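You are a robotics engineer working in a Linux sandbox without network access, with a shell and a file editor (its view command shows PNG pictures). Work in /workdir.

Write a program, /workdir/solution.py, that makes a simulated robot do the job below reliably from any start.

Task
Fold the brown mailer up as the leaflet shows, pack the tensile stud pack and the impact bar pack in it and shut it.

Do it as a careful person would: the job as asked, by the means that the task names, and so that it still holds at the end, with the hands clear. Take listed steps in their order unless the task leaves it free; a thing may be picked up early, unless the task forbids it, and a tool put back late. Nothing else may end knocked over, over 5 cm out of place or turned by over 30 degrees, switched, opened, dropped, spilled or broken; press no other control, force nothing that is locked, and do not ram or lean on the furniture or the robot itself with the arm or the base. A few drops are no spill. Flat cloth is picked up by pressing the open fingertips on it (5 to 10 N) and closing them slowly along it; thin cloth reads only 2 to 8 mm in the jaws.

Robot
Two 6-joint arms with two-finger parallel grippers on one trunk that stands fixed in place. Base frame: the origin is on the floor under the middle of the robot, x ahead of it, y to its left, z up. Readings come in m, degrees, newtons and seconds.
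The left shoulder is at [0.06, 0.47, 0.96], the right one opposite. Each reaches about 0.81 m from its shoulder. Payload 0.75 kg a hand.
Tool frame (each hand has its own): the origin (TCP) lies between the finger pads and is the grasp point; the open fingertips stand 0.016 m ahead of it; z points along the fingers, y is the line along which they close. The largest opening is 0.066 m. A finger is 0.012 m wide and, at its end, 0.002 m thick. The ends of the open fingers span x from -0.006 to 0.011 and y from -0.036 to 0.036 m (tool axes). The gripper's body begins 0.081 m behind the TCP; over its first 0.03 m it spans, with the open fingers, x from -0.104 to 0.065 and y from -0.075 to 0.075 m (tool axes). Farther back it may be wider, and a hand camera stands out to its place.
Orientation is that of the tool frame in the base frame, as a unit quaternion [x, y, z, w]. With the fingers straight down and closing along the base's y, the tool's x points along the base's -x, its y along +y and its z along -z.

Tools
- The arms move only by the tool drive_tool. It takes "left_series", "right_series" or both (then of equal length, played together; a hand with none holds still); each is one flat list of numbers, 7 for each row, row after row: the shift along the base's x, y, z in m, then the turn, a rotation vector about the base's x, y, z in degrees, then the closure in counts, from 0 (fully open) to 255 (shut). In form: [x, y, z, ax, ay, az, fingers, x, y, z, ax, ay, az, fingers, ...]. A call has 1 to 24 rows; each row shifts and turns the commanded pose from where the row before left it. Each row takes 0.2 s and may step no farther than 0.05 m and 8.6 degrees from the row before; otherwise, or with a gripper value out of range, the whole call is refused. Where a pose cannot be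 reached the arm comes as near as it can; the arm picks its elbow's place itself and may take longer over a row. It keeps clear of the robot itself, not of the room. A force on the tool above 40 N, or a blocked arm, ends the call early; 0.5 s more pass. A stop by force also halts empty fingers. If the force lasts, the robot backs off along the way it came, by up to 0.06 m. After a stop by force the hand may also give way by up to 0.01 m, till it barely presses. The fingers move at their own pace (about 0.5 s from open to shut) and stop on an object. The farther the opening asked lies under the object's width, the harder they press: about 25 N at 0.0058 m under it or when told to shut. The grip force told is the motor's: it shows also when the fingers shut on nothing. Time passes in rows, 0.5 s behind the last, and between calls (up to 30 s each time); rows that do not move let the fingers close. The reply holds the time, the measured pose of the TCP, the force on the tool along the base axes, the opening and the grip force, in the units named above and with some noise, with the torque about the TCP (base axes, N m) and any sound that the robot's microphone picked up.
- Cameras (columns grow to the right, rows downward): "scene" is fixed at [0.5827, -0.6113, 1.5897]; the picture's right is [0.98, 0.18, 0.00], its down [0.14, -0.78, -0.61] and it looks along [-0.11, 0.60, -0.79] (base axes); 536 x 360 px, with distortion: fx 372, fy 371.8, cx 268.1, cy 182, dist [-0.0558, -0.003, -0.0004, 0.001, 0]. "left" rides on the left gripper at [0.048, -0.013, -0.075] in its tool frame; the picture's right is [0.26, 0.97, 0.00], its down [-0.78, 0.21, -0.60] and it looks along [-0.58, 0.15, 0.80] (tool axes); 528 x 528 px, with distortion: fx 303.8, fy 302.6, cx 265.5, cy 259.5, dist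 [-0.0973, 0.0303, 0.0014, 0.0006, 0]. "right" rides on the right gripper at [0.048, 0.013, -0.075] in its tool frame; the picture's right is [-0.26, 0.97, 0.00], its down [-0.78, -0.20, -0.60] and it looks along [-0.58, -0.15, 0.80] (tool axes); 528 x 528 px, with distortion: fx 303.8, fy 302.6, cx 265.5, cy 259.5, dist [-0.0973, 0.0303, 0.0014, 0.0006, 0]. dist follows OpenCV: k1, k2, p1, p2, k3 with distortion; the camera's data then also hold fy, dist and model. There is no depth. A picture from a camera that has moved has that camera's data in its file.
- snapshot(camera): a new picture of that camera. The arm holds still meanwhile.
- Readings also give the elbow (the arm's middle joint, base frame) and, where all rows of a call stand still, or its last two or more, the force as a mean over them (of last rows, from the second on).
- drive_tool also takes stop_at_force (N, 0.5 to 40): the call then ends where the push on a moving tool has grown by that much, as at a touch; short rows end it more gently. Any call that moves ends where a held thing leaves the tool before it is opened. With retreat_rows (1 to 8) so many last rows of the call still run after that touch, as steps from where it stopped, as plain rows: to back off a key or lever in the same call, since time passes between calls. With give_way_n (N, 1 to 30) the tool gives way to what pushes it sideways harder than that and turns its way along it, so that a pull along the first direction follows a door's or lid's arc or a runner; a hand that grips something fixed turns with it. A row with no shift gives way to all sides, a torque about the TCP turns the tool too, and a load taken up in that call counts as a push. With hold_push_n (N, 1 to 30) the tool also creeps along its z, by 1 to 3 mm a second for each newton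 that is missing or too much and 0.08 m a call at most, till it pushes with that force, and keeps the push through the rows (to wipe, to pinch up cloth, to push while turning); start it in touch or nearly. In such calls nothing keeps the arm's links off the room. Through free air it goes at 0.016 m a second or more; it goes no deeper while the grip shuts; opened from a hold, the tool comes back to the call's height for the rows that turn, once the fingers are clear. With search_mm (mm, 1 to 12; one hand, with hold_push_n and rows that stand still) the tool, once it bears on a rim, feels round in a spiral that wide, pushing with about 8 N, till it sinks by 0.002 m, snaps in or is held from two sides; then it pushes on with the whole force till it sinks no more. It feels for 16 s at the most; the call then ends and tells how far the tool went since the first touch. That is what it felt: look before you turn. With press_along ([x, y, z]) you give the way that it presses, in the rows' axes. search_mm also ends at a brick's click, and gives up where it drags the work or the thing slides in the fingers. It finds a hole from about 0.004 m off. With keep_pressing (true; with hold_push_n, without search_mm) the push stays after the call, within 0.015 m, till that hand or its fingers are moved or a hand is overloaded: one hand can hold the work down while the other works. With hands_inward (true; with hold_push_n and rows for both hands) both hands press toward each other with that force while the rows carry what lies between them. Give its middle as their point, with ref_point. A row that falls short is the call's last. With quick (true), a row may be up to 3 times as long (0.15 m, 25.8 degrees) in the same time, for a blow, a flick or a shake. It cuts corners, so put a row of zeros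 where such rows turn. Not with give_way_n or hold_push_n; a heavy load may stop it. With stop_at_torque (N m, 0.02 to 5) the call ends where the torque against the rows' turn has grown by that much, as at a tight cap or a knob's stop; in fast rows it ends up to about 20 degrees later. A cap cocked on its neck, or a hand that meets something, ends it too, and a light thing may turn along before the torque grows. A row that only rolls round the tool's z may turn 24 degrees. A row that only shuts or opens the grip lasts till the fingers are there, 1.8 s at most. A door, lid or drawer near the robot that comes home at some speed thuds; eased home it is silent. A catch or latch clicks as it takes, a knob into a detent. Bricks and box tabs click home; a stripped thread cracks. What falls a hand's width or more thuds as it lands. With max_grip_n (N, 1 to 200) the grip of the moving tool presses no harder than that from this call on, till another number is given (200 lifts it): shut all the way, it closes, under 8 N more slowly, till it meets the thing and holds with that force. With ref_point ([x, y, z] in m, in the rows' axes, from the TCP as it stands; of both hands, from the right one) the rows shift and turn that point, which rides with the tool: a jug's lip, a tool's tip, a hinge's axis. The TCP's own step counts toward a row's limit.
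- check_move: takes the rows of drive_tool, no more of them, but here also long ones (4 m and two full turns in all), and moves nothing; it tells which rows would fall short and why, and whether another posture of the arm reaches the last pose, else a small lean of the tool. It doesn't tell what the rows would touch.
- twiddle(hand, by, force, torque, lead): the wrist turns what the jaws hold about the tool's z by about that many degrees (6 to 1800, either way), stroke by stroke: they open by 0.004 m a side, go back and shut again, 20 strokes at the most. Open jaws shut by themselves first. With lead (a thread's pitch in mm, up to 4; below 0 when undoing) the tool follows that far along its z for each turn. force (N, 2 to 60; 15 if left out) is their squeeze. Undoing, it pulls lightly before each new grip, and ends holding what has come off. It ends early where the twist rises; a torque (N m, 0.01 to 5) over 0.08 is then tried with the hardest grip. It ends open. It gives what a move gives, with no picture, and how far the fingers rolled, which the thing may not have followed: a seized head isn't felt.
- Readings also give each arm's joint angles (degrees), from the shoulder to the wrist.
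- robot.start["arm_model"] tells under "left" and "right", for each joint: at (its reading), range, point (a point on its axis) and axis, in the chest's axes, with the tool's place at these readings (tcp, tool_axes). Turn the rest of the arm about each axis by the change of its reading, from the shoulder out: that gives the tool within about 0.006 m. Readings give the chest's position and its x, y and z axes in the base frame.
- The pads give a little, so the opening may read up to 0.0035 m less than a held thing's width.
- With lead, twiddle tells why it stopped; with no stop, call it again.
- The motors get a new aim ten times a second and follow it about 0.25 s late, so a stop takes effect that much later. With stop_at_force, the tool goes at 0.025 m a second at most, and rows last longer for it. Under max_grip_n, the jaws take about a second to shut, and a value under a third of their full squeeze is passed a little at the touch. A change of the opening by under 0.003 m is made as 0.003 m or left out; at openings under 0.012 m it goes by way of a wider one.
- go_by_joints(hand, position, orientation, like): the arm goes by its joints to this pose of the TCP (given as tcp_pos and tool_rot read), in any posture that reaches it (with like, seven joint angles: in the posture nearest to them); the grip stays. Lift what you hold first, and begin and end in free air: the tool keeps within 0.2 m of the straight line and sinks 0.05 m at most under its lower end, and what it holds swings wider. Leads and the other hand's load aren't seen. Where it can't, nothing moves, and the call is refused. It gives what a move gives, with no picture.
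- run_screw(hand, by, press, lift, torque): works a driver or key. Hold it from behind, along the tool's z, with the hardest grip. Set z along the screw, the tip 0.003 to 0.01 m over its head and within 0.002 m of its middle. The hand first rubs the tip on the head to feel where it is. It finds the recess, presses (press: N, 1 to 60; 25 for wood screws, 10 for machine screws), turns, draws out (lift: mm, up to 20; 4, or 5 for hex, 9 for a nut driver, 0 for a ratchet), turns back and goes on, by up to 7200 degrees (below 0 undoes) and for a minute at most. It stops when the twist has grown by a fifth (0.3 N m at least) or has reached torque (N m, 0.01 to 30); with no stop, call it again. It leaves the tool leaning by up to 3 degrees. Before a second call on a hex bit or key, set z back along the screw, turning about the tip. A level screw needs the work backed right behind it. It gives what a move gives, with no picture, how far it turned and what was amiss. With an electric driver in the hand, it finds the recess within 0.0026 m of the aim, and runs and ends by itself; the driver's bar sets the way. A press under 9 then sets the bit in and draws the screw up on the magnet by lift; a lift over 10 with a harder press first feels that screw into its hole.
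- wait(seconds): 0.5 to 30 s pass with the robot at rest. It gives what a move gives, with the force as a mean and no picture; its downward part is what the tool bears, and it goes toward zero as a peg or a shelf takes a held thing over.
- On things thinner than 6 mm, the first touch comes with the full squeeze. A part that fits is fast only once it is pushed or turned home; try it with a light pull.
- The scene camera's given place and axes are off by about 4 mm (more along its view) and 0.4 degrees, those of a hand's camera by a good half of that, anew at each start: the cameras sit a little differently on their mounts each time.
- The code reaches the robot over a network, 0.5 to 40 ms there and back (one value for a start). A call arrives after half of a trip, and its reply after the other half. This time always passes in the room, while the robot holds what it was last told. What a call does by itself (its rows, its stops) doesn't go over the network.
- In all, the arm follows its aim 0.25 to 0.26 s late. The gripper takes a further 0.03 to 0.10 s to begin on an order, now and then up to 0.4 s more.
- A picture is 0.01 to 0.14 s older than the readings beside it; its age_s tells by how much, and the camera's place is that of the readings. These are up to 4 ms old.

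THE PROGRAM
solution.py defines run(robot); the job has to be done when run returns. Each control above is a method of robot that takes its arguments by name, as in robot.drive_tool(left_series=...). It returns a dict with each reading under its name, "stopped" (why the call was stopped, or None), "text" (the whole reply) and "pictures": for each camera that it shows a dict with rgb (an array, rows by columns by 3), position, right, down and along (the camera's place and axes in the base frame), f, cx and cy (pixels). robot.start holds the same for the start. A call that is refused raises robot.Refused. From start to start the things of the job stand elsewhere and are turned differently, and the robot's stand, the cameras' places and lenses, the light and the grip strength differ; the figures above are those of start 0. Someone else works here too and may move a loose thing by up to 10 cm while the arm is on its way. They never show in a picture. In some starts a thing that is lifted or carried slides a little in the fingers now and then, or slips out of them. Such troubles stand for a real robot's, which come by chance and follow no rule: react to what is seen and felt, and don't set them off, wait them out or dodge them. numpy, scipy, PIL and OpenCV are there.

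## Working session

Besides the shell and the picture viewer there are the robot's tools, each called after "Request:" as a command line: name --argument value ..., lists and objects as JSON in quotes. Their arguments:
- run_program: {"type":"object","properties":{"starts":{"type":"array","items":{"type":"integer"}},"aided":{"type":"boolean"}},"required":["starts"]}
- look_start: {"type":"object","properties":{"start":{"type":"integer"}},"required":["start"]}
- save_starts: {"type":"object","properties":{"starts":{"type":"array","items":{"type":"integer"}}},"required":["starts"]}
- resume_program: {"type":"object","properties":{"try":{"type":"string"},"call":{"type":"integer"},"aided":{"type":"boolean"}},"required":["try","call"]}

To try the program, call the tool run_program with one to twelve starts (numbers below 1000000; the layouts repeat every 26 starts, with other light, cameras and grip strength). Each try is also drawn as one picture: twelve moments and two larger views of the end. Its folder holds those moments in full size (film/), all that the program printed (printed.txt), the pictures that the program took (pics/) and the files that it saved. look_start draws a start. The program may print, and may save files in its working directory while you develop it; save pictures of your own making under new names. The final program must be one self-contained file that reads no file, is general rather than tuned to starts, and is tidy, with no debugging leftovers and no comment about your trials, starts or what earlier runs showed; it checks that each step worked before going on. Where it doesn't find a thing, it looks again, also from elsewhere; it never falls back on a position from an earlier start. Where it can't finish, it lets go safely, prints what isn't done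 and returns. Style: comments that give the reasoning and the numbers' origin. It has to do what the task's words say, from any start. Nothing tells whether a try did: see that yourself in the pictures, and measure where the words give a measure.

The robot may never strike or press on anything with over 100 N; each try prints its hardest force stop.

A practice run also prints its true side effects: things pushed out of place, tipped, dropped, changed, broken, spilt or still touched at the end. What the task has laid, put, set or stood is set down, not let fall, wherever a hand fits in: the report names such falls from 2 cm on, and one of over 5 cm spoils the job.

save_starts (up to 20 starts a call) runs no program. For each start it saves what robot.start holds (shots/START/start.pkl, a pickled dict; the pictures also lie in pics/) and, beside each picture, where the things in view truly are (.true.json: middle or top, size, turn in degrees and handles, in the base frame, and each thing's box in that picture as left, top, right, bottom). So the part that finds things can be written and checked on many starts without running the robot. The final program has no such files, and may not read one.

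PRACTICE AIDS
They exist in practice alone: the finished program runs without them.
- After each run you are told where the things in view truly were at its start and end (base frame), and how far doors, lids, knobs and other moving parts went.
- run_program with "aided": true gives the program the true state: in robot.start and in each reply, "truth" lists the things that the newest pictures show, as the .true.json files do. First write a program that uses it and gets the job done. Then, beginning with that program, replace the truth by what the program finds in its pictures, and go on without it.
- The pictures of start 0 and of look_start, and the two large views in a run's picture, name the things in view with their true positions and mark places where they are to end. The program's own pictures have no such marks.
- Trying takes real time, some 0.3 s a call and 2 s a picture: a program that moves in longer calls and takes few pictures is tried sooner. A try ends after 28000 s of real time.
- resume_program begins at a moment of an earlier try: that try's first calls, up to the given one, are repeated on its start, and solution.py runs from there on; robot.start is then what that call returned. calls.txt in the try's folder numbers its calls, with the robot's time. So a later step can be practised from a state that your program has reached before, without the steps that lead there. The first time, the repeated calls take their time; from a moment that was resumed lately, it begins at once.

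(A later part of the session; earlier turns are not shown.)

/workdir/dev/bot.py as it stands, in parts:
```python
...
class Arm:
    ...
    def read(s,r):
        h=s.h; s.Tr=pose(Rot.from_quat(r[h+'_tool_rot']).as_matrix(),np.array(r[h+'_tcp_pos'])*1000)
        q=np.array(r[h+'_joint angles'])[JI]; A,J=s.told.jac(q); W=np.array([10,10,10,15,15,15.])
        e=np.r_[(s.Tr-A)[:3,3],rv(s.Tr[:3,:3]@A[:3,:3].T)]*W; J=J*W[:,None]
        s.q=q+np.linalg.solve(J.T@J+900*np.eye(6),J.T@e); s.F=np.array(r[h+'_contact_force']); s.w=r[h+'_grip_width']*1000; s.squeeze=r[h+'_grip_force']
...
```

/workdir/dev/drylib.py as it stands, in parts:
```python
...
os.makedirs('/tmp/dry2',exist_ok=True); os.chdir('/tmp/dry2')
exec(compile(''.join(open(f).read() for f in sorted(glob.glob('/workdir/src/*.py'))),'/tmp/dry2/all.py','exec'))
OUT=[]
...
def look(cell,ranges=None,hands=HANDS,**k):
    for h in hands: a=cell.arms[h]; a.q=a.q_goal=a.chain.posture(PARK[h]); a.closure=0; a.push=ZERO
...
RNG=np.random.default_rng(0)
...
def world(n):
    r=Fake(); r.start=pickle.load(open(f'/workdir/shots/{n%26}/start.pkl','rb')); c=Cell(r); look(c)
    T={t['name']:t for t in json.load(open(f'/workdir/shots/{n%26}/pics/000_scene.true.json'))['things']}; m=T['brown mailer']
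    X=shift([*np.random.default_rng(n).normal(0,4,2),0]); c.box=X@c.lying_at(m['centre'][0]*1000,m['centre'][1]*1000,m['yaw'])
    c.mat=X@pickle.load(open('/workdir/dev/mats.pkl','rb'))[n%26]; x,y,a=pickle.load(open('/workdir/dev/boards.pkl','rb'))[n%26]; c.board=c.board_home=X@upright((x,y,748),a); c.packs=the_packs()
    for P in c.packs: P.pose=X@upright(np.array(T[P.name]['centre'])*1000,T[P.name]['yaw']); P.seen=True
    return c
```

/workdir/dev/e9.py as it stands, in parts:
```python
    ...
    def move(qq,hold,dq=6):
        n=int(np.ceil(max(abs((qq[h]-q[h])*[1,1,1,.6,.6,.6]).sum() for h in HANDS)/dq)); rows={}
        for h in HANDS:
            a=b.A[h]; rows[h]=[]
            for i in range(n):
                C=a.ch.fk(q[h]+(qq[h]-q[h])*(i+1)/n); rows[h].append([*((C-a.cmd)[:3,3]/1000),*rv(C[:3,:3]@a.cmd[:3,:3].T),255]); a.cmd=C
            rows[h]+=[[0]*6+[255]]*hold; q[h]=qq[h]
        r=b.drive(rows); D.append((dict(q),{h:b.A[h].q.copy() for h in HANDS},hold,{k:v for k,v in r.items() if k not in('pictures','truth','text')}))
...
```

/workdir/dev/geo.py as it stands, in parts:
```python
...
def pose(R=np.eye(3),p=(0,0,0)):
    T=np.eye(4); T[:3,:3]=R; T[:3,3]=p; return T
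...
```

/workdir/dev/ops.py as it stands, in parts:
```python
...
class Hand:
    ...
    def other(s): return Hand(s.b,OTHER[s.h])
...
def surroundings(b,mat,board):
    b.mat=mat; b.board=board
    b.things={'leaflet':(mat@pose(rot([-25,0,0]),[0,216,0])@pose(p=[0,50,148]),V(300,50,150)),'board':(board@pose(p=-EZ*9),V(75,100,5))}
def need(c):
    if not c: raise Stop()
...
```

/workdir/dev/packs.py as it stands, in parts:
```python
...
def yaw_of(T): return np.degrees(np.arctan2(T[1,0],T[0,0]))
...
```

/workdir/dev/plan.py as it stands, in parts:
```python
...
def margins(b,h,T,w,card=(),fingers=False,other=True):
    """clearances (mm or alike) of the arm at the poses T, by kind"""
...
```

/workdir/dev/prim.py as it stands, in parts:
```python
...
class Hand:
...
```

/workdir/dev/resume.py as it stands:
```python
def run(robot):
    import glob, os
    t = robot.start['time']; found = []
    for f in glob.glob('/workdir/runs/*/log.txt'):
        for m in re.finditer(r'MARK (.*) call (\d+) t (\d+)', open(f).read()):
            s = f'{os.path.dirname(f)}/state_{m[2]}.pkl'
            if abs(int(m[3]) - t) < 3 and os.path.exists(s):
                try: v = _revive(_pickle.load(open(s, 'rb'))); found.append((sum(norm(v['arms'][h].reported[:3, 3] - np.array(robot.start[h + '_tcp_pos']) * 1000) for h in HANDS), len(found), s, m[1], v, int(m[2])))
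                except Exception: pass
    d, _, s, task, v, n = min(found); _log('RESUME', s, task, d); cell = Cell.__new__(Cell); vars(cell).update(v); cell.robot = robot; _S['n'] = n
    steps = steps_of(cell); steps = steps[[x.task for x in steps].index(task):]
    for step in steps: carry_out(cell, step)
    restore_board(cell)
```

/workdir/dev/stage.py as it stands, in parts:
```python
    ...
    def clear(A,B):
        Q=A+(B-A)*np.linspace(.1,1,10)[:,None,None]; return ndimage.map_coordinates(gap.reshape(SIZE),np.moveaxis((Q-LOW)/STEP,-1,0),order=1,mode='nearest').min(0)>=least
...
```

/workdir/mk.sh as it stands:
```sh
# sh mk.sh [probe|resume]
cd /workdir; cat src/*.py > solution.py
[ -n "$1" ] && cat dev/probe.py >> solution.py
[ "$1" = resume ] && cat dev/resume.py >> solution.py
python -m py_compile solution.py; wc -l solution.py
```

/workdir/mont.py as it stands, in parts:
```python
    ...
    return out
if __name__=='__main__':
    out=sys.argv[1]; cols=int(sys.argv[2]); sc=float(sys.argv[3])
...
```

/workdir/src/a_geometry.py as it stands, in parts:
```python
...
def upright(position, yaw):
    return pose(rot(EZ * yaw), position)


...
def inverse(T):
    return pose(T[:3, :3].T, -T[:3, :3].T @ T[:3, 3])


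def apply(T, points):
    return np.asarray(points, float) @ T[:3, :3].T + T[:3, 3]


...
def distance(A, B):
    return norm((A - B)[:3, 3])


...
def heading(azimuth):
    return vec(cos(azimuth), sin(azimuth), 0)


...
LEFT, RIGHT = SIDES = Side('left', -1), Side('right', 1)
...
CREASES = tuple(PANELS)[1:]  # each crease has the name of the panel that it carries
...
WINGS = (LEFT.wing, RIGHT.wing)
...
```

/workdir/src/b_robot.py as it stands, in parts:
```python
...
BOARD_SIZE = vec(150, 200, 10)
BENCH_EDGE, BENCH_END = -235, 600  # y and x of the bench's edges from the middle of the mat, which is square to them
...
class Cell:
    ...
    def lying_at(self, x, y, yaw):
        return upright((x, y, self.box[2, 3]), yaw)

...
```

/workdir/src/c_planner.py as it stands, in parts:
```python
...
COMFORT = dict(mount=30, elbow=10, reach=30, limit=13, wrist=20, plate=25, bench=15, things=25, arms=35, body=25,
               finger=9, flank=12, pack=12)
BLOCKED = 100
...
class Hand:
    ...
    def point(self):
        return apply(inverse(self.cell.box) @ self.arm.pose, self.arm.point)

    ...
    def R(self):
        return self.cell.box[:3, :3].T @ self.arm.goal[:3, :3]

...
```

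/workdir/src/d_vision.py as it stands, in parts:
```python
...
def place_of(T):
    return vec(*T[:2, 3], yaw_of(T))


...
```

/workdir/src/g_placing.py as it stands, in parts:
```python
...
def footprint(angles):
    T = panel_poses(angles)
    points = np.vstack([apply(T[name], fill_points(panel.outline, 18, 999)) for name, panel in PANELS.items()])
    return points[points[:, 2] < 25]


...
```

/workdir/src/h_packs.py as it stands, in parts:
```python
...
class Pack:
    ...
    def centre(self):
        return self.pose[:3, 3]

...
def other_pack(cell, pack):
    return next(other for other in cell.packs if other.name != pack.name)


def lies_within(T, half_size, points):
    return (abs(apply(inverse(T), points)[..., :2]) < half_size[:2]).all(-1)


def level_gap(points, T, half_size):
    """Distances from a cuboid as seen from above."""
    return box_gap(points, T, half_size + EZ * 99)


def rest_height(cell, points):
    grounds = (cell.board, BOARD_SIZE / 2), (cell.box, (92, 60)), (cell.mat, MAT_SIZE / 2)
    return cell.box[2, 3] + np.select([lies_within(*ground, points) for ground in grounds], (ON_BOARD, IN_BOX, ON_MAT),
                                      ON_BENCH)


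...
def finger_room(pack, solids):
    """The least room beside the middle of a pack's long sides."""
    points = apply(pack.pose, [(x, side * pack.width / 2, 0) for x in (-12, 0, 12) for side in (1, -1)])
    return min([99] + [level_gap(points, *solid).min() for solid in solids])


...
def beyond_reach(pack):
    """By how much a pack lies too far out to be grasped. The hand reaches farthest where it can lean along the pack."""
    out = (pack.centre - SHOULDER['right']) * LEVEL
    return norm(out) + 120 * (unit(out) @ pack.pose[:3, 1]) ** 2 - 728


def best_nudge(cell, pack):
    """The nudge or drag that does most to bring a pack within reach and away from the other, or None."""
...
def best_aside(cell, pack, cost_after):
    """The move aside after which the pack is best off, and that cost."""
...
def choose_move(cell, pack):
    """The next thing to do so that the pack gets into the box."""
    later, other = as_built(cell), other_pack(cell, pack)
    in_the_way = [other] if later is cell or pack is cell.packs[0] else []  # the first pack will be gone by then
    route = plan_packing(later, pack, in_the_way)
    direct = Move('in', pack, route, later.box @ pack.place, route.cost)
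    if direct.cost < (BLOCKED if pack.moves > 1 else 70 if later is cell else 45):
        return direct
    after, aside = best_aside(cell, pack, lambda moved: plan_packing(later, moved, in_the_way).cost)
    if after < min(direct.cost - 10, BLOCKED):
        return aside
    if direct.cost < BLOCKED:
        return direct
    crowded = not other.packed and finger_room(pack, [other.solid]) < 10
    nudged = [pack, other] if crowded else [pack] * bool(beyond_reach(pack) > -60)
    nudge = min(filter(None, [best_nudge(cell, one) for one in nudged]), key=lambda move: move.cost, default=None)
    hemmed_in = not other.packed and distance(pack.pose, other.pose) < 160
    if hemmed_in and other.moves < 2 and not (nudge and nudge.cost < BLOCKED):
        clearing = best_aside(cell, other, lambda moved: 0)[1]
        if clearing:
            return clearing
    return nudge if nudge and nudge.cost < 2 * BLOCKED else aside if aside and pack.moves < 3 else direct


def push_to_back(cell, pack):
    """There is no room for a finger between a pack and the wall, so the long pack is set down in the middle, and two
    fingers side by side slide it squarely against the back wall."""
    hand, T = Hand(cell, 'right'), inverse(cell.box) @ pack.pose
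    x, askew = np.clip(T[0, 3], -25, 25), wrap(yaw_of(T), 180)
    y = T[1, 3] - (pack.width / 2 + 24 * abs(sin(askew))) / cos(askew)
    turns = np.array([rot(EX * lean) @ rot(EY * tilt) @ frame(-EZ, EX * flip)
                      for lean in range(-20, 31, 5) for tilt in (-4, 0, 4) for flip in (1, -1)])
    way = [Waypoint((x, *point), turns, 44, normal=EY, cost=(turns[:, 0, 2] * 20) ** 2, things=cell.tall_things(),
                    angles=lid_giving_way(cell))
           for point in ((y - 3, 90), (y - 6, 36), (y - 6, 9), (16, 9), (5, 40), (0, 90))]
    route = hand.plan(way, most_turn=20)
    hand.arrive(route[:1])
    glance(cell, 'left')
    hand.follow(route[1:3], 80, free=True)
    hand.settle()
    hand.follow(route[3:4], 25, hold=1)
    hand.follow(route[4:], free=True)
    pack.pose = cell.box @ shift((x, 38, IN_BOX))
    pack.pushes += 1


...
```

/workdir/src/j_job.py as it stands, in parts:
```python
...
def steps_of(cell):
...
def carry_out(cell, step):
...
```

View /tmp/m.png

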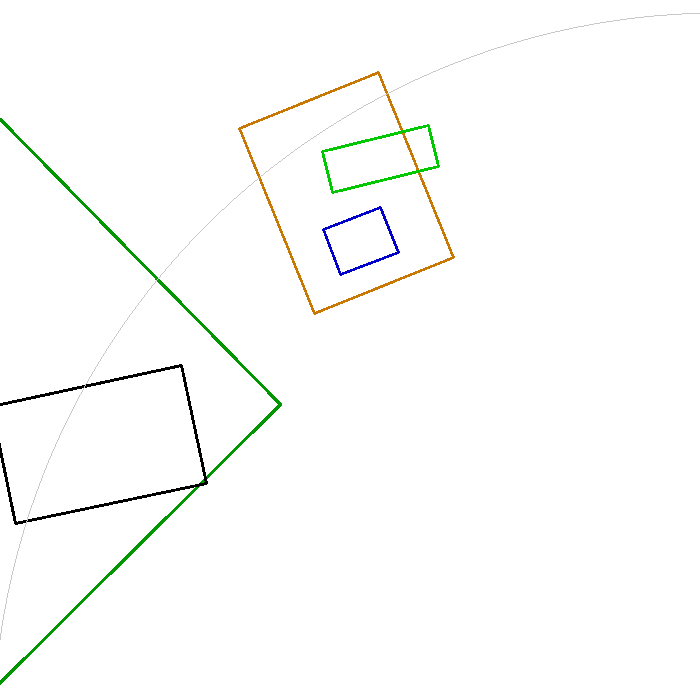

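```bash
cd /workdir && cat > dev/dry3.py <<'E'
# pack logic alone, with noisy nudges and (STIR=1) a displaced pack: python dry3.py N...
import os
exec(open('/workdir/dev/drylib.py').read().replace('/workdir/src/',os.environ.get('SRC','/workdir/src/')))
_push=push_along
LAST={}
def see_pack(c,P):
    if P.name in LAST and distance(LAST[P.name],P.pose)>3:
        x,y,w=place_of(P.pose)+RNG.normal(0,(3,3,2.5)); P.pose=upright((x,y,P.centre[2]),w)
    P.seen=True; P.pose=upright((*P.centre[:2],rest_height(c,P.centre)),yaw_of(P.pose)); LAST[P.name]=P.pose; look(c,hands=['right'])
def stir(c):
    P=c.packs[RNG.integers(2)]; O=other_pack(c,P)
    for _ in range(200):
        p=P.centre+heading(RNG.uniform(0,360))*RNG.uniform(30,100); w=yaw_of(P.pose)+RNG.uniform(-15,15)
        top=apply(upright(p,w),P.points)
        on=lies_within(c.board,BOARD_SIZE/2-15,p); off=level_gap(top,c.board,BOARD_SIZE/2).min()>3
        flat=apply(c.box,footprint(c.angles))
        if (on or off) and level_gap(top,*O.solid).min()>8 and level_gap(flat,upright(p,w),P.size/2).min()>8 and apply(inverse(c.mat),p)[1]>BENCH_EDGE+30:
            P.pose=upright((*p[:2],rest_height(c,p)),w); return f'stir-{P.name[0]}({p[0]:.0f},{p[1]:.0f},{w:.0f};{beyond_reach(P):.0f})'
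    return ''
def setup(n):
    global RNG
    OUT.clear(); LAST.clear(); RNG=np.random.default_rng(n); c=world(n)
    if os.environ.get('STIR'): OUT.append(stir(c))
    for P in c.packs: LAST[P.name]=P.pose
    return c
def build(c):
    OUT.append('|'); c.box=c.lying_at(*RNG.uniform((362,33,-89),(390,70,-84)))
    c.angles={**dict.fromkeys(CREASES,90.),**dict.fromkeys(('tuck',)+WINGS,0.),**LEFT.rolled,**RIGHT.rolled,'back':88.,'lid':RNG.uniform(-22,-13)}; c.latched={'left','right'}
if __name__=='__main__':
  for n in map(int,sys.argv[1:]):
    t=time.time(); c=setup(n)
    try:
        steps=steps_of(c)
        for s in steps[:3]: carry_out(c,s)
        build(c)
        for s in steps:
            if s.task.startswith('pack '): carry_out(c,s)
        end='ok'
    except Setback as e: end=f'STOPPED'
    print(n,n%26,end,round(time.time()-t),*[o[:22] if o.startswith('FAIL') else o for o in OUT],flush=True)
E
(SRC=/workdir/old/src13/ OMP_NUM_THREADS=1 timeout 560 python dev/dry3.py $(seq 26 51) > /tmp/o1.txt 2>&1 &) ; OMP_NUM_THREADS=1 timeout 560 python dev/dry3.py $(seq 26 51) > /tmp/o2.txt 2>&1; cat /tmp/o1.txt; echo; cat /tmp/o2.txt
```

```text
26 0 ok 3 in-t29 aside-i3 in-i7 | in-t43 push_to_back:63 in-i8
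27 1 ok 7 aside-t1 in-t29 drag-i3 aside-i3 in-i7 | in-t34 in-i8
28 2 ok 4 in-t32 nudge-i15 aside-i8 in-i5 | in-t66 push_to_back:61 in-i12
29 3 ok 9 aside-t13 in-t30 nudge-i52 aside-i3 in-i12 | in-t41 push_to_back:63 aside-i1 in-i11
30 4 ok 2 in-i9 aside-t10 in-t34 | in-t40 in-i8
31 5 ok 11 push_board:87 room20 aside-i0 in-i8 aside-t14 aside-t1 in-t38 | aside-t0 in-t19 in-i8
32 6 ok 6 aside-i3 in-i9 aside-t10 in-t28 | in-t33 in-i9
33 7 ok 6 aside-t1 in-t30 aside-i33 in-i6 | in-t30 in-i11
34 8 ok 2 in-t28 nudge-i35 in-i21 | in-t34 in-i22
35 9 ok 3 in-i15 aside-t47 in-t32 | in-t27 in-i19
36 10 ok 2 in-t31 aside-i15 in-i3 | in-t29 in-i4
37 11 ok 7 nudge-i3 in-i13 nudge-t71 aside-t23 in-t31 | in-t28 in-i10
38 12 ok 3 in-i8 aside-t7 in-t28 | in-t26 in-i8
39 13 ok 3 room20 in-i8 aside-t0 in-t29 | in-t28 push_to_back:71 in-i7
40 14 ok 6 aside-i3 in-i12 aside-t6 in-t30 | in-t28 in-i13
41 15 ok 2 in-t28 in-i12 | in-t50 push_to_back:78 in-i13
42 16 ok 9 room5 aside-t1 in-t31 nudge-i16 aside-i1 in-i14 | in-t34 aside-i1 in-i16
43 17 ok 5 aside-i4 in-i11 aside-t11 in-t29 | in-t24 in-i11
44 18 ok 7 room4 aside-i1 in-i8 aside-t2 in-t28 | in-t41 push_to_back:73 in-i9
45 19 ok 2 in-t29 in-i22 | in-t31 in-i22
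46 20 ok 4 in-t39 nudge-i8 aside-i8 in-i11 | in-t44 in-i10
47 21 ok 5 aside-i4 in-i8 aside-t13 in-t32 | in-t39 in-i8
48 22 ok 8 in-i14 drag-t8 nudge-t43 nudge-t26 aside-t50 in-t30 | in-t23 in-i13
49 23 ok 3 in-t34 aside-i6 in-i7 | in-t39 push_to_back:67 in-i8
50 24 ok 38 room15 aside-i7 in-i11 nudge-t52 nudge-t3 aside-t2 aside-i0 aside-t1 aside-t1 in-t500 FAIL(the tensile stud  in-t500 FAIL(the tensile stud  | in-t602 FAIL(the tensile stud  in-t602 FAIL(the tensile stud  >(366,37,-78) [close] in-t479 FAIL(the tensile stud  >(392,70,-78) [close] aside-t17 in-t79 FAIL(there is no room  >(358,72,-78) [close] in-i21

26 0 ok 4 in-t29 in-i44 | in-t23 in-i46
27 1 ok 8 aside-t1 in-t29 drag-i3 aside-i3 in-i7 | in-t28 in-i7
28 2 ok 5 in-t32 nudge-i15 aside-i8 in-i5 | in-t45 push_to_back:61 in-i11
29 3 ok 9 aside-t13 in-t30 nudge-i52 aside-i3 in-i12 | in-t28 push_to_back:61 in-i10
30 4 ok 3 in-i9 aside-t10 in-t34 | in-t40 in-i8
31 5 ok 8 push_board:87 room20 in-i39 aside-t14 aside-t1 in-t39 | in-t32 aside-i9 in-i12
32 6 ok 8 aside-i3 in-i9 aside-t10 in-t28 | in-t32 in-i9
33 7 ok 4 in-t41 aside-i8 in-i8 | in-t45 in-i9
34 8 ok 2 in-t28 nudge-i35 in-i21 | in-t26 in-i21
35 9 ok 3 in-i15 aside-t47 in-t32 | in-t27 in-i19
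36 10 ok 3 in-t31 aside-i15 in-i3 | in-t28 in-i4
37 11 STOPPED 21 in-i48 drag-t12 nudge-t69 in-t1704 FAIL(the tensile stud  in-t1704 FAIL(the tensile stud  | in-t1688 FAIL(the tensile stud  in-t1688 FAIL(the tensile stud  >(368,66,-78) [close] in-t1565 FAIL(the tensile stud  >(354,64,-89) [close] in-t1688 FAIL(the tensile stud  >(394,65,-80) [close] in-t1610 FAIL(the tensile stud 
38 12 ok 3 in-i8 aside-t7 in-t28 | in-t26 in-i8
39 13 ok 4 room20 in-i8 aside-t0 in-t29 | in-t28 push_to_back:71 in-i7
40 14 ok 7 aside-i3 in-i12 aside-t3 in-t35 | in-t31 in-i13
41 15 ok 1 in-t28 in-i12 | in-t33 push_to_back:78 in-i12
42 16 ok 8 room5 aside-t1 in-t31 nudge-i16 aside-i1 in-i14 | in-t28 in-i13
43 17 ok 7 aside-i4 in-i11 aside-t11 in-t34 | in-t31 in-i11
44 18 ok 8 room4 aside-i1 in-i8 aside-t2 in-t28 | in-t41 push_to_back:73 in-i9
45 19 ok 2 in-t29 in-i22 | in-t25 in-i22
46 20 ok 4 in-t39 nudge-i8 aside-i8 in-i11 | in-t33 in-i10
47 21 ok 6 aside-i4 in-i8 aside-t13 in-t32 | in-t39 in-i8
48 22 ok 8 in-i14 drag-t8 nudge-t43 nudge-t26 aside-t50 in-t30 | in-t23 in-i13
49 23 ok 3 in-t34 aside-i6 in-i7 | in-t34 push_to_back:66 in-i7
50 24 ok 11 room15 aside-i8 in-i40 nudge-t52 aside-t2 in-t47 | in-t55 in-i19
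51 25 ok 7 aside-t25 in-t30 drag-i6 nudge-i6 in-i13 | in-t33 in-i23
```

```bash
cd /workdir && python - <<'E'
p='src/h_packs.py'; s=open(p).read()
old=s[s.index("    if direct.cost < BLOCKED:\n        return direct\n    crowded"):s.index("def push_to_back")]
new='''    crowded = not other.packed and finger_room(pack, [other.solid]) < 10
    # A pack that can only just be taken is better brought nearer while there is still room on the bench.
    worth_it = beyond_reach(pack) > (-60 if direct.cost >= BLOCKED else np.inf if later is cell else -15)
    nudges = [best_nudge(cell, one) for one in ([pack, other] if crowded else [pack] * bool(worth_it))]
    nudge = min(filter(None, nudges), key=lambda move: move.cost, default=None)
    if direct.cost < BLOCKED:
        return nudge if nudge and nudge.cost < direct.cost else direct
    hemmed_in = not other.packed and distance(pack.pose, other.pose) < 160
    if hemmed_in and other.moves < 2 and not (nudge and nudge.cost < BLOCKED):
        clearing = best_aside(cell, other, lambda moved: 0)[1] or best_nudge(cell, other)
        if clearing and clearing.cost < BLOCKED:
            return clearing
    return nudge if nudge and nudge.cost < 2 * BLOCKED else aside if aside and pack.moves < 3 else direct


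'''
s=s.replace(old,new); open(p,'w').write(s)
E
(STIR=1 OMP_NUM_THREADS=1 timeout 570 python dev/dry3.py $(seq 100 151) > /tmp/o1.txt 2>&1 &) ; OMP_NUM_THREADS=1 timeout 570 python dev/dry3.py 11 37 63 $(seq 52 62) $(seq 64 120) > /tmp/o2.txt 2>&1; cut -c1-200 /tmp/o2.txt; echo; cut -c1-260 /tmp/o1.txt
```

```text
11 11 ok 10 nudge-i3 in-i29 nudge-t72 aside-t27 in-t28 | in-t25 in-i33
37 11 ok 10 nudge-i3 in-i13 nudge-t71 aside-t23 in-t31 | in-t28 in-i10
63 11 ok 10 nudge-i3 in-i33 nudge-t81 aside-t30 in-t39 | in-t39 in-i38
52 0 ok 4 in-t30 aside-i11 in-i7 | in-t24 in-i7
53 1 ok 6 in-t43 nudge-i26 aside-i8 in-i7 | in-t46 in-i7
54 2 ok 4 in-t32 nudge-i15 aside-i7 in-i4 | in-t30 in-i5
55 3 ok 9 aside-t12 in-t29 nudge-i43 aside-i3 in-i12 | in-t21 in-i15
56 4 ok 3 in-i5 aside-t15 in-t39 | in-t38 in-i7
57 5 ok 8 push_board:99 room22 in-i43 aside-t26 in-t43 | in-t37 aside-i3 in-i19
58 6 ok 9 aside-i5 in-i9 aside-t7 in-t28 | in-t22 in-i12
59 7 ok 5 in-t44 aside-i9 in-i8 | in-t39 in-i8
60 8 ok 4 in-t28 nudge-i31 in-i15 | in-t41 in-i15
61 9 ok 5 in-i14 aside-t40 in-t33 | in-t57 FAIL(there is no room  FAIL(there is no room  >(366,49,-78) [close] in-i10
62 10 ok 3 in-t30 aside-i12 in-i4 | in-t27 in-i4
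64 12 ok 3 in-i9 aside-t5 in-t28 | in-t27 in-i8
65 13 ok 5 room15 in-i8 aside-t0 in-t30 | in-t28 in-i7
66 14 ok 8 aside-i4 in-i8 aside-t3 in-t39 | in-t32 in-i8
67 15 ok 2 in-t28 in-i12 | in-t21 in-i12
68 16 ok 8 room7 aside-t6 in-t33 nudge-i38 aside-i7 in-i17 | in-t28 in-i17
69 17 ok 7 aside-i4 in-i10 aside-t12 in-t34 | in-t29 in-i13
70 18 ok 9 room2 aside-i1 in-i7 aside-t1 in-t31 | in-t24 in-i7
71 19 ok 3 in-t29 in-i13 | in-t23 in-i26
72 20 ok 5 in-t31 nudge-i5 aside-i6 in-i5 | in-t33 in-i24
73 21 ok 8 aside-i4 in-i10 aside-t13 in-t35 | in-t32 in-i9
74 22 ok 8 in-i14 drag-t8 nudge-t38 nudge-t20 aside-t56 in-t31 | in-t28 in-i14
75 23 ok 3 in-t31 aside-i5 in-i3 | in-t39 push_to_back:60 in-i7
76 24 ok 18 room7 aside-i21 in-i31 nudge-t63 nudge-t3 aside-i5 aside-t3 in-t28 | >(367,64,-82) [close] in-t27 in-i7
77 25 ok 8 aside-t20 in-t44 nudge-i73 aside-i3 in-i15 | in-t53 in-i22
78 0 ok 3 in-t30 aside-i12 in-i7 | in-t25 in-i7
79 1 ok 8 aside-t0 in-t29 nudge-i15 aside-i10 in-i7 | in-t20 in-i13
80 2 ok 4 in-t34 nudge-i19 aside-i10 in-i10 | in-t33 in-i10
81 3 ok 9 aside-t24 in-t32 nudge-i67 aside-i4 in-i14 | in-t30 in-i9
82 4 ok 3 in-i9 aside-t11 in-t34 | in-t32 in-i9
83 5 ok 4 room19 in-i37 aside-t14 in-t34 | in-t30 in-i37
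84 6 ok 9 aside-i2 in-i8 aside-t11 in-t28 | in-t20 in-i8
85 7 ok 4 in-t42 aside-i9 in-i8 | in-t48 in-i7
86 8 ok 2 in-t28 nudge-i29 in-i13 | in-t24 in-i12
87 9 ok 4 in-i17 aside-t59 in-t33 | in-t28 in-i19
88 10 ok 3 in-t31 aside-i16 in-i3 | in-t28 push_to_back:62 in-i7
89 11 ok 9 aside-i18 in-i33 nudge-t46 aside-t4 in-t33 | in-t33 in-i17
90 12 ok 3 in-i8 aside-t7 in-t28 | in-t26 in-i8
91 13 ok 3 room19 in-i9 aside-t0 in-t29 | in-t23 in-i11
92 14 ok 9 aside-i2 in-i7 aside-t2 in-t34 | in-t24 in-i9
93 15 ok 1 in-t28 in-i15 | in-t28 in-i15
94 16 ok 8 room4 aside-t5 in-t32 nudge-i27 aside-i5 in-i10 | in-t25 in-i10
95 17 ok 7 aside-i2 in-i8 aside-t9 in-t36 | in-t41 in-i7
96 18 ok 8 room-7 aside-i1 in-i3 aside-t1 in-t30 | in-t24 in-i3
97 19 ok 4 in-t29 in-i13 | in-t24 in-i13
98 20 ok 5 in-t31 nudge-i4 aside-i3 in-i7 | in-t29 in-i13
99 21 ok 8 aside-i4 in-i10 aside-t14 in-t33 | in-t27 in-i10
100 22 ok 7 in-i14 nudge-t55 nudge-t73 aside-t28 in-t31 | in-t31 in-i12
101 23 ok 3 in-t30 aside-i4 in-i6 | in-t25 in-i4
102 24 ok 17 room11 aside-i7 in-i18 drag-t23 nudge-t7 aside-t2 in-t66 | in-t62 in-i24
103 25 ok 8 aside-t20 in-t35 nudge-i73 aside-i5 in-i14 | in-t29 in-i14
104 0 ok 4 in-t31 aside-i14 in-i7 | in-t25 in-i7
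105 1 ok 8 aside-t1 in-t30 nudge-i21 aside-i9 in-i7 | in-t22 in-i7
106 2 ok 4 in-t34 nudge-i20 aside-i7 in-i5 | in-t25 in-i8
107 3 ok 9 aside-t11 in-t33 nudge-i47 aside-i3 in-i16 | in-t24 in-i35
108 4 ok 3 in-i9 aside-t11 in-t34 | in-t27 in-i21
109 5 ok 9 push_board:121 room20 aside-i0 in-i8 aside-t17 in-t38 | in-t49 in-i7
110 6 ok 9 aside-i6 in-i9 aside-t8 in-t31 | in-t27 in-i10
111 7 ok 4 in-t39 aside-i6 in-i7 | in-t43 in-i7
112 8 ok 2 in-t28 nudge-i33 in-i15 | in-t25 in-i16
113 9 ok 5 in-i28 nudge-t12 aside-t22 in-t34 | in-t29 in-i24
114 10 ok 2 in-t32 aside-i16 in-i3 | in-t29 in-i5
115 11 ok 7 in-i42 drag-t10 nudge-t45 nudge-t13 aside-t23 in-t32 | in-t29 in-i38
116 12 ok 3 in-i9 aside-t5 in-t28 | in-t26 in-i9
117 13 ok 4 room19 in-i8 aside-t0 in-t29 | in-t27 in-i8
118 14 ok 6 aside-i5 in-i7 aside-t3 in-t32 | in-t48 push_to_back:69 in-i8
119 15 ok 1 in-t28 in-i13 | in-t33 in-i13
120 16 ok 6 room-2 aside-t3 in-t31 nudge-i21 aside-i3 in-i8 | in-t25 in-i8

100 22 ok 5 stir-i(485,-165,-64;-88) in-i23 nudge-t33 aside-t2 in-t30 | in-t22 in-i30
101 23 ok 8 stir-t(622,-138,73;-21) aside-t12 in-t39 aside-i4 in-i7 | in-t39 in-i7
102 24 ok 10 stir-t(594,17,-23;95) room11 aside-i10 in-i13 drag-t35 aside-t48 in-t32 | >(359,62,-82) [close] in-t28 in-i8
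103 25 ok 11 stir-i(651,-33,146;114) aside-t20 in-t35 drag-i28 nudge-i9 in-i38 | in-t28 aside-i38 in-i11
104 0 ok 4 stir-i(662,-177,173;-22) in-t39 aside-i35 in-i7 | in-t27 in-i7
105 1 ok 9 stir-t(574,-146,150;-26) aside-t3 in-t29 drag-i3 aside-i4 in-i15 | in-t24 in-i17
106 2 ok 5 stir-i(646,-118,133;71) in-t34 nudge-i35 in-i17 | in-t37 in-i19
107 3 ok 9 stir-t(490,-97,132;-38) aside-t2 in-t35 nudge-i47 aside-i3 in-i13 | in-t29 in-i14
108 4 STOPPED 14 stir-t(633,-176,-21;-16) in-i9 aside-t20 in-t30 | in-t28 in-t1010 FAIL(the tensile stud  >(401,54,-91) [close] in-t1118 FAIL(the tensile stud  in-t1118 FAIL(the tensile stud  in-t1118 FAIL(the tensile stud  in-t1118 FAIL(the tensile stud 
109 5 ok 6 stir-i(489,-88,-107;-122) push_board:69 room20 in-i43 aside-t15 in-t33 | in-t28 in-i33
110 6 ok 9 stir-i(574,-89,-125;-75) aside-i2 in-i9 aside-t7 in-t31 | in-t29 in-i7
111 7 ok 4 stir-t(599,-178,-157;-114) in-t32 aside-i6 in-i6 | in-t27 in-i7
112 8 ok 4 stir-t(574,-150,96;-26) in-t31 nudge-i24 in-i17 | in-t42 in-i18
113 9 ok 11 stir-t(735,-107,-20;105) in-i28 drag-t111 drag-t26 drag-t11 aside-t13 in-t34 | in-t29 in-i22
114 10 ok 5 stir-t(607,-126,67;-43) in-t45 aside-i15 in-i3 | in-t44 in-i3
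115 11 ok 9 stir-i(601,-124,-65;32) nudge-i34 in-i4 nudge-t81 aside-t8 in-t31 | in-t44 in-i8
116 12 ok 9 stir-t(589,-185,-107;-68) in-i9 drag-i0 in-t34 | in-t28 in-i11
117 13 ok 5 stir-t(451,-129,32;-206) room19 aside-t0 in-t29 in-i9 | in-t21 in-i10
118 14 ok 8 stir-t(656,-99,21;-22) aside-i11 in-i7 aside-t12 in-t42 | in-t32 in-i7
119 15 ok 2 stir-t(544,-218,72;-124) in-t28 in-i13 | in-t20 in-i13
120 16 ok 8 stir-t(444,-89,124;-72) room-2 aside-t0 in-t34 nudge-i20 aside-i2 in-i12 | in-t27 in-i13
121 17 ok 6 stir-t(635,-164,-124;-50) aside-t3 in-t33 aside-i2 in-i8 | in-t32 in-i21
122 18 ok 8 stir-i(502,35,-136;-56) room-5 aside-t1 in-t38 aside-i15 in-i1 | >(369,63,-87) [close] in-t30 in-i3
123 19 ok 3 stir-t(665,-240,-176;-70) in-i22 aside-t2 in-t28 | in-t27 in-i15
124 20 ok 3 stir-i(570,-72,152;19) in-t31 aside-i42 in-i10 | in-t26 in-i10
125 21 ok 3 stir-t(607,-172,-152;-105) in-t39 aside-i11 in-i9 | in-t33 in-i10
126 22 ok 9 stir-t(716,-163,-64;116) in-i14 drag-t20 aside-i11 nudge-t32 in-t31 | in-t25 in-i9
127 23 ok 3 stir-i(672,-147,75;30) in-t30 aside-i31 in-i7 | in-t27 in-i6
128 24 ok 6 stir-i(550,-119,-29;-28) room16 in-i27 nudge-t59 aside-t12 in-t28 | in-t32 push_to_back:85 in-i20
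129 25 ok 6 stir-i(653,-130,126;74) aside-t14 in-t31 nudge-i40 in-i20 | in-t24 in-i21
130 0 ok 6 stir-i(685,-111,170;42) in-t31 drag-i13 aside-i8 in-i15 | in-t30 in-i11
131 1 ok 5 stir-t(572,-157,148;-33) in-t39 nudge-i24 aside-i12 in-i7 | in-t36 in-i7
132 2 ok 3 stir-i(608,-153,152;-8) in-t42 in-i31 | in-t36 in-i29
133 3 ok 8 stir-i(595,-68,123;60) room22 aside-t8 in-t33 nudge-i27 in-i22 | in-t28 in-i43
134 4 ok 3 stir-i(556,-242,-9;-146) in-i1 aside-t15 in-t33 | in-t27 in-i5
135 5 ok 8 stir-t(624,-34,-85;71) push_board:98 room22 in-i42 nudge-t29 aside-t32 in-t28 | in-t24 in-i56
136 6 ok 9 stir-i(619,-44,-127;-17) aside-i12 in-i7 aside-t9 in-t28 | in-t23 in-i10
137 7 ok 8 stir-t(531,-127,-164;-132) aside-t0 in-t30 aside-i18 in-i6 | in-t26 in-i14
138 8 ok 4 stir-i(690,-179,94;70) in-t28 nudge-i70 in-i44 | in-t23 in-i44
139 9 ok 4 stir-t(713,-199,-16;25) in-i13 aside-t48 in-t32 | in-t27 in-i19
140 10 ok 1 stir-i(622,-228,64;-65) in-i9 in-t33 | in-t27 in-i8
141 11 ok 9 stir-t(675,-75,-79;107) aside-i22 in-i18 drag-t25 nudge-t7 in-t41 | in-t48 in-i19
142 12 ok 3 stir-t(638,-125,-108;-3) in-i9 aside-t9 in-t36 | in-t35 in-i8
143 13 ok 5 stir-i(604,-218,31;-127) room14 aside-t0 in-t29 in-i25 | in-t31 in-i25
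144 14 ok 7 stir-t(657,-66,18;3) aside-i4 in-i8 aside-t20 in-t29 | in-t20 in-i8
145 15 ok 1 stir-i(637,-274,82;-23) in-t28 in-i12 | in-t23 in-i11
146 16 ok 7 stir-i(582,-43,123;65) room1 aside-t1 in-t31 nudge-i25 aside-i1 in-i11 | in-t28 in-i9
147 17 ok 7 stir-t(647,-161,-139;-59) aside-i1 in-i9 aside-t5 in-t34 | in-t35 in-i11
148 18 ok 9 stir-t(600,-83,-113;-31) room2 aside-i1 in-i1 aside-t10 in-t33 | >(366,62,-86) [close] in-t30 in-i2
149 19 ok 2 stir-t(590,-243,-167;-147) in-t30 in-i29 | in-t41 in-i28
150 20 ok 4 stir-i(618,-146,127;36) in-t39 nudge-i6 aside-i8 in-i7 | in-t39 in-i12
151 21 ok 6 stir-i(659,-93,-151;-20) aside-t5 in-t34 aside-i22 in-i7 | in-t28 in-i7
```

```bash
cd /workdir && cat > /tmp/rp7.py <<'E'
__name__='x'
exec(open('/workdir/dev/dry3.py').read())
def plan2(s,waypoints,rigid=False,**k):
    r=(plan_rigid if rigid else plan_turning)(s.cell,s.name,waypoints,**k)
    if sys._getframe(1).f_code.co_name=='push_to_back':
        c=s.cell; print('cost',round(r.cost),place_of(c.box).round(),c.angles['lid'], place_of(inverse(c.box)@c.packs[0].pose).round(1))
        for st in r:
            w=st.waypoint; near,card=w.surroundings(c,())
            f,q,_=margins(c,'right',st.pose[None],**near,**card)
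            print('  ',st.point.round(),'z',st.R[:,2].round(2),'x',st.R[:,0].round(2),{k:round(float(v[0])) for k,v in f.items() if v[0]<COMFORT[k]}, q[0].round())
    need(r.cost < BLOCKED + 10 * len(r), 'no room', NoRoom); return r
Hand.plan=plan2
for n in map(int,sys.argv[1:]):
    c=setup(n); steps=steps_of(c)
    for s in steps[:3]: carry_out(c,s)
    build(c)
    for s in steps:
        if s.task.startswith('pack the ten'): carry_out(c,s)
E
OMP_NUM_THREADS=1 python /tmp/rp7.py 61 41
```

```text
cost 187 [390.  70. -84.] -20.269320628216885 [   1.4   -8.7 -173.1]
   [  1. -40.  90.] z [ 0.    0.34 -0.94] x [0.   0.94 0.34] {'reach': 21} [  68.   53.   50.  -19.   69. -112.]
   [  1. -44.  36.] z [-0.07  0.09 -0.99] x [0.   1.   0.09] {'reach': 12, 'limit': 9, 'finger': -2} [  63.   60.   44.   -2.   71. -122.]
   [  1. -44.   9.] z [-0.07  0.26 -0.96] x [0.   0.97 0.26] {'plate': 23, 'limit': 12, 'finger': -11, 'body': 21} [  66.   57.   55.  -13.   57. -114.]
   [ 1. 11.  9.] z [-0.07  0.42 -0.9 ] x [0.   0.91 0.42] {'reach': 22, 'limit': 8, 'body': 8} [  64.   61.   50.  -24.   54. -111.]
   [ 1.  1. 40.] z [ 0.    0.5  -0.87] x [0.   0.87 0.5 ] {'reach': 23, 'limit': 10} [  67.   59.   50.  -31.   60. -105.]
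   [ 1. -4. 90.] z [ 0.    0.5  -0.87] x [0.   0.87 0.5 ] {'reach': 22} [  68.   54.   50.  -29.   64. -108.]
cost 187 [390.  70. -84.] -20.269320628216885 [   1.4   -8.7 -173.1]
   [  1. -40.  90.] z [ 0.    0.34 -0.94] x [0.   0.94 0.34] {'reach': 21} [  68.   53.   50.  -19.   69. -112.]
   [  1. -44.  36.] z [-0.07  0.09 -0.99] x [0.   1.   0.09] {'reach': 12, 'limit': 9, 'finger': -2} [  63.   60.   44.   -2.   71. -122.]
   [  1. -44.   9.] z [-0.07  0.26 -0.96] x [0.   0.97 0.26] {'plate': 23, 'limit': 12, 'finger': -11, 'body': 21} [  66.   57.   55.  -13.   57. -114.]
   [ 1. 11.  9.] z [-0.07  0.42 -0.9 ] x [0.   0.91 0.42] {'reach': 22, 'limit': 8, 'body': 8} [  64.   61.   50.  -24.   54. -111.]
   [ 1.  1. 40.] z [ 0.    0.5  -0.87] x [0.   0.87 0.5 ] {'reach': 23, 'limit': 10} [  67.   59.   50.  -31.   60. -105.]
   [ 1. -4. 90.] z [ 0.    0.5  -0.87] x [0.   0.87 0.5 ] {'reach': 22} [  68.   54.   50.  -29.   64. -108.]
cost 8 [366.  49. -78.] -20.269320628216885 [ -14.6   18.8 -179.3]
   [-15. -10.  90.] z [ 0.    0.34 -0.94] x [0.   0.94 0.34] {} [  67.   50.   54.  -18.   65. -119.]
   [-15. -13.  36.] z [ 0.    0.26 -0.97] x [0.   0.97 0.26] {'reach': 26, 'limit': 13} [  66.   56.   52.  -14.   64. -121.]
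   [-15. -13.   9.] z [-0.07  0.17 -0.98] x [0.   0.98 0.17] {'reach': 27, 'limit': 11, 'finger': 6, 'body': 23} [  64.   58.   53.   -6.   60. -126.]
   [-15.  11.   9.] z [-0.07  0.34 -0.94] x [0.   0.94 0.34] {'limit': 12, 'body': 18} [  65.   57.   56.  -17.   52. -119.]
   [-15.   0.  40.] z [ 0.    0.34 -0.94] x [0.   0.94 0.34] {'reach': 28} [  66.   56.   53.  -19.   60. -118.]
   [-15.  -5.  90.] z [ 0.    0.34 -0.94] x [0.   0.94 0.34] {'reach': 27} [  67.   51.   53.  -18.   66. -119.]
cost 78 [389.  61. -88.] -14.557107226623296 [  -3.4   -8.9 -179.8]
   [ -3. -37.  90.] z [-0.07  0.34 -0.94] x [ 0.   -0.94 -0.34] {'reach': 26} [ 67.  51.  52. -18.  66.  70.]
   [ -3. -40.  36.] z [-0.07  0.17 -0.98] x [ 0.   -0.98 -0.17] {'reach': 16, 'limit': 10, 'finger': 2} [64. 59. 46. -7. 67. 64.]
   [ -3. -40.   9.] z [-0.07  0.09 -0.99] x [ 0.   -1.   -0.09] {'reach': 7, 'limit': 5, 'finger': -5, 'body': 14} [62. 64. 40. -2. 70. 61.]
   [-3. 12.  9.] z [-0.07  0.34 -0.94] x [ 0.   -0.94 -0.34] {'reach': 9, 'limit': 5, 'body': 1} [ 62.  64.  41. -17.  62.  67.]
   [-3.  1. 40.] z [-0.07  0.5  -0.86] x [ 0.   -0.87 -0.5 ] {'reach': 29, 'limit': 12, 'body': 23} [ 66.  57.  54. -31.  56.  78.]
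   [-3. -4. 90.] z [-0.07  0.5  -0.86] x [ 0.   -0.87 -0.5 ] {'reach': 28} [ 67.  52.  53. -29.  61.  75.]
cost 21 [389.  61. -88.] -14.557107226623296 [ 0.5 34.4 -3.3]
   [ 1.  5. 90.] z [ 0.    0.5  -0.87] x [0.   0.87 0.5 ] {'reach': 19} [  67.   55.   48.  -30.   67. -105.]
   [ 1.  2. 36.] z [ 0.    0.5  -0.87] x [0.   0.87 0.5 ] {'reach': 23, 'limit': 10} [  67.   59.   50.  -31.   61. -101.]
   [1. 1. 9.] z [-0.07  0.34 -0.94] x [0.   0.94 0.34] {'reach': 21, 'limit': 8, 'finger': 9, 'body': 13} [  64.   61.   49.  -19.   58. -110.]
   [ 1. 11.  9.] z [-0.07  0.42 -0.9 ] x [0.   0.91 0.42] {'reach': 25, 'limit': 8, 'body': 8} [  64.   61.   51.  -25.   55. -106.]
   [ 1.  1. 40.] z [ 0.    0.5  -0.87] x [0.   0.87 0.5 ] {'reach': 23, 'limit': 10} [  68.   59.   50.  -31.   61. -101.]
   [ 1. -4. 90.] z [ 0.    0.5  -0.87] x [0.   0.87 0.5 ] {'reach': 22} [  68.   54.   50.  -30.   66. -104.]
```

```bash
cd /workdir && awk 'length>120{print FILENAME": "FNR}' src/*.py; rm -rf old/src14; cp -r src old/src14; sh mk.sh probe; python -m pyflakes solution.py 2>/dev/null | head; python -c "import ast;ast.parse(open('solution.py').read())"; wc -l solution.py; cat rep.sh
```

```text
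3650 solution.py
3650 solution.py
# sh rep.sh N : summary of the last N tries
cd /workdir; date
for d in $(ls -td runs/* | head -$1 | sort); do echo "## $d $(tail -2 $d/printed.txt)"; [ -f $d/log.txt ] || continue; grep -A22 CRASH $d/log.txt | grep -v '\^\^\|~~'
awk '/^=====/{n=$0; sub(/^===== /,"",n); sub(/ call.*/,"",n); c[n]++; if(c[n]>1) print "  again:",$0} /^FAILED|^SKIPPED/{print "  "$0} /^move/{m=m" "$2"-"substr($3,1,1)$4} /^  !!/{ if($0!~/click/ && $0!~/held thing/) print substr($0,1,150)} END{print "  moves:"m}' $d/log.txt | cut -c1-220; grep -A1 "  look" $d/log.txt | tail -2 | grep "look\|TRUE" | cut -c1-330; done
```

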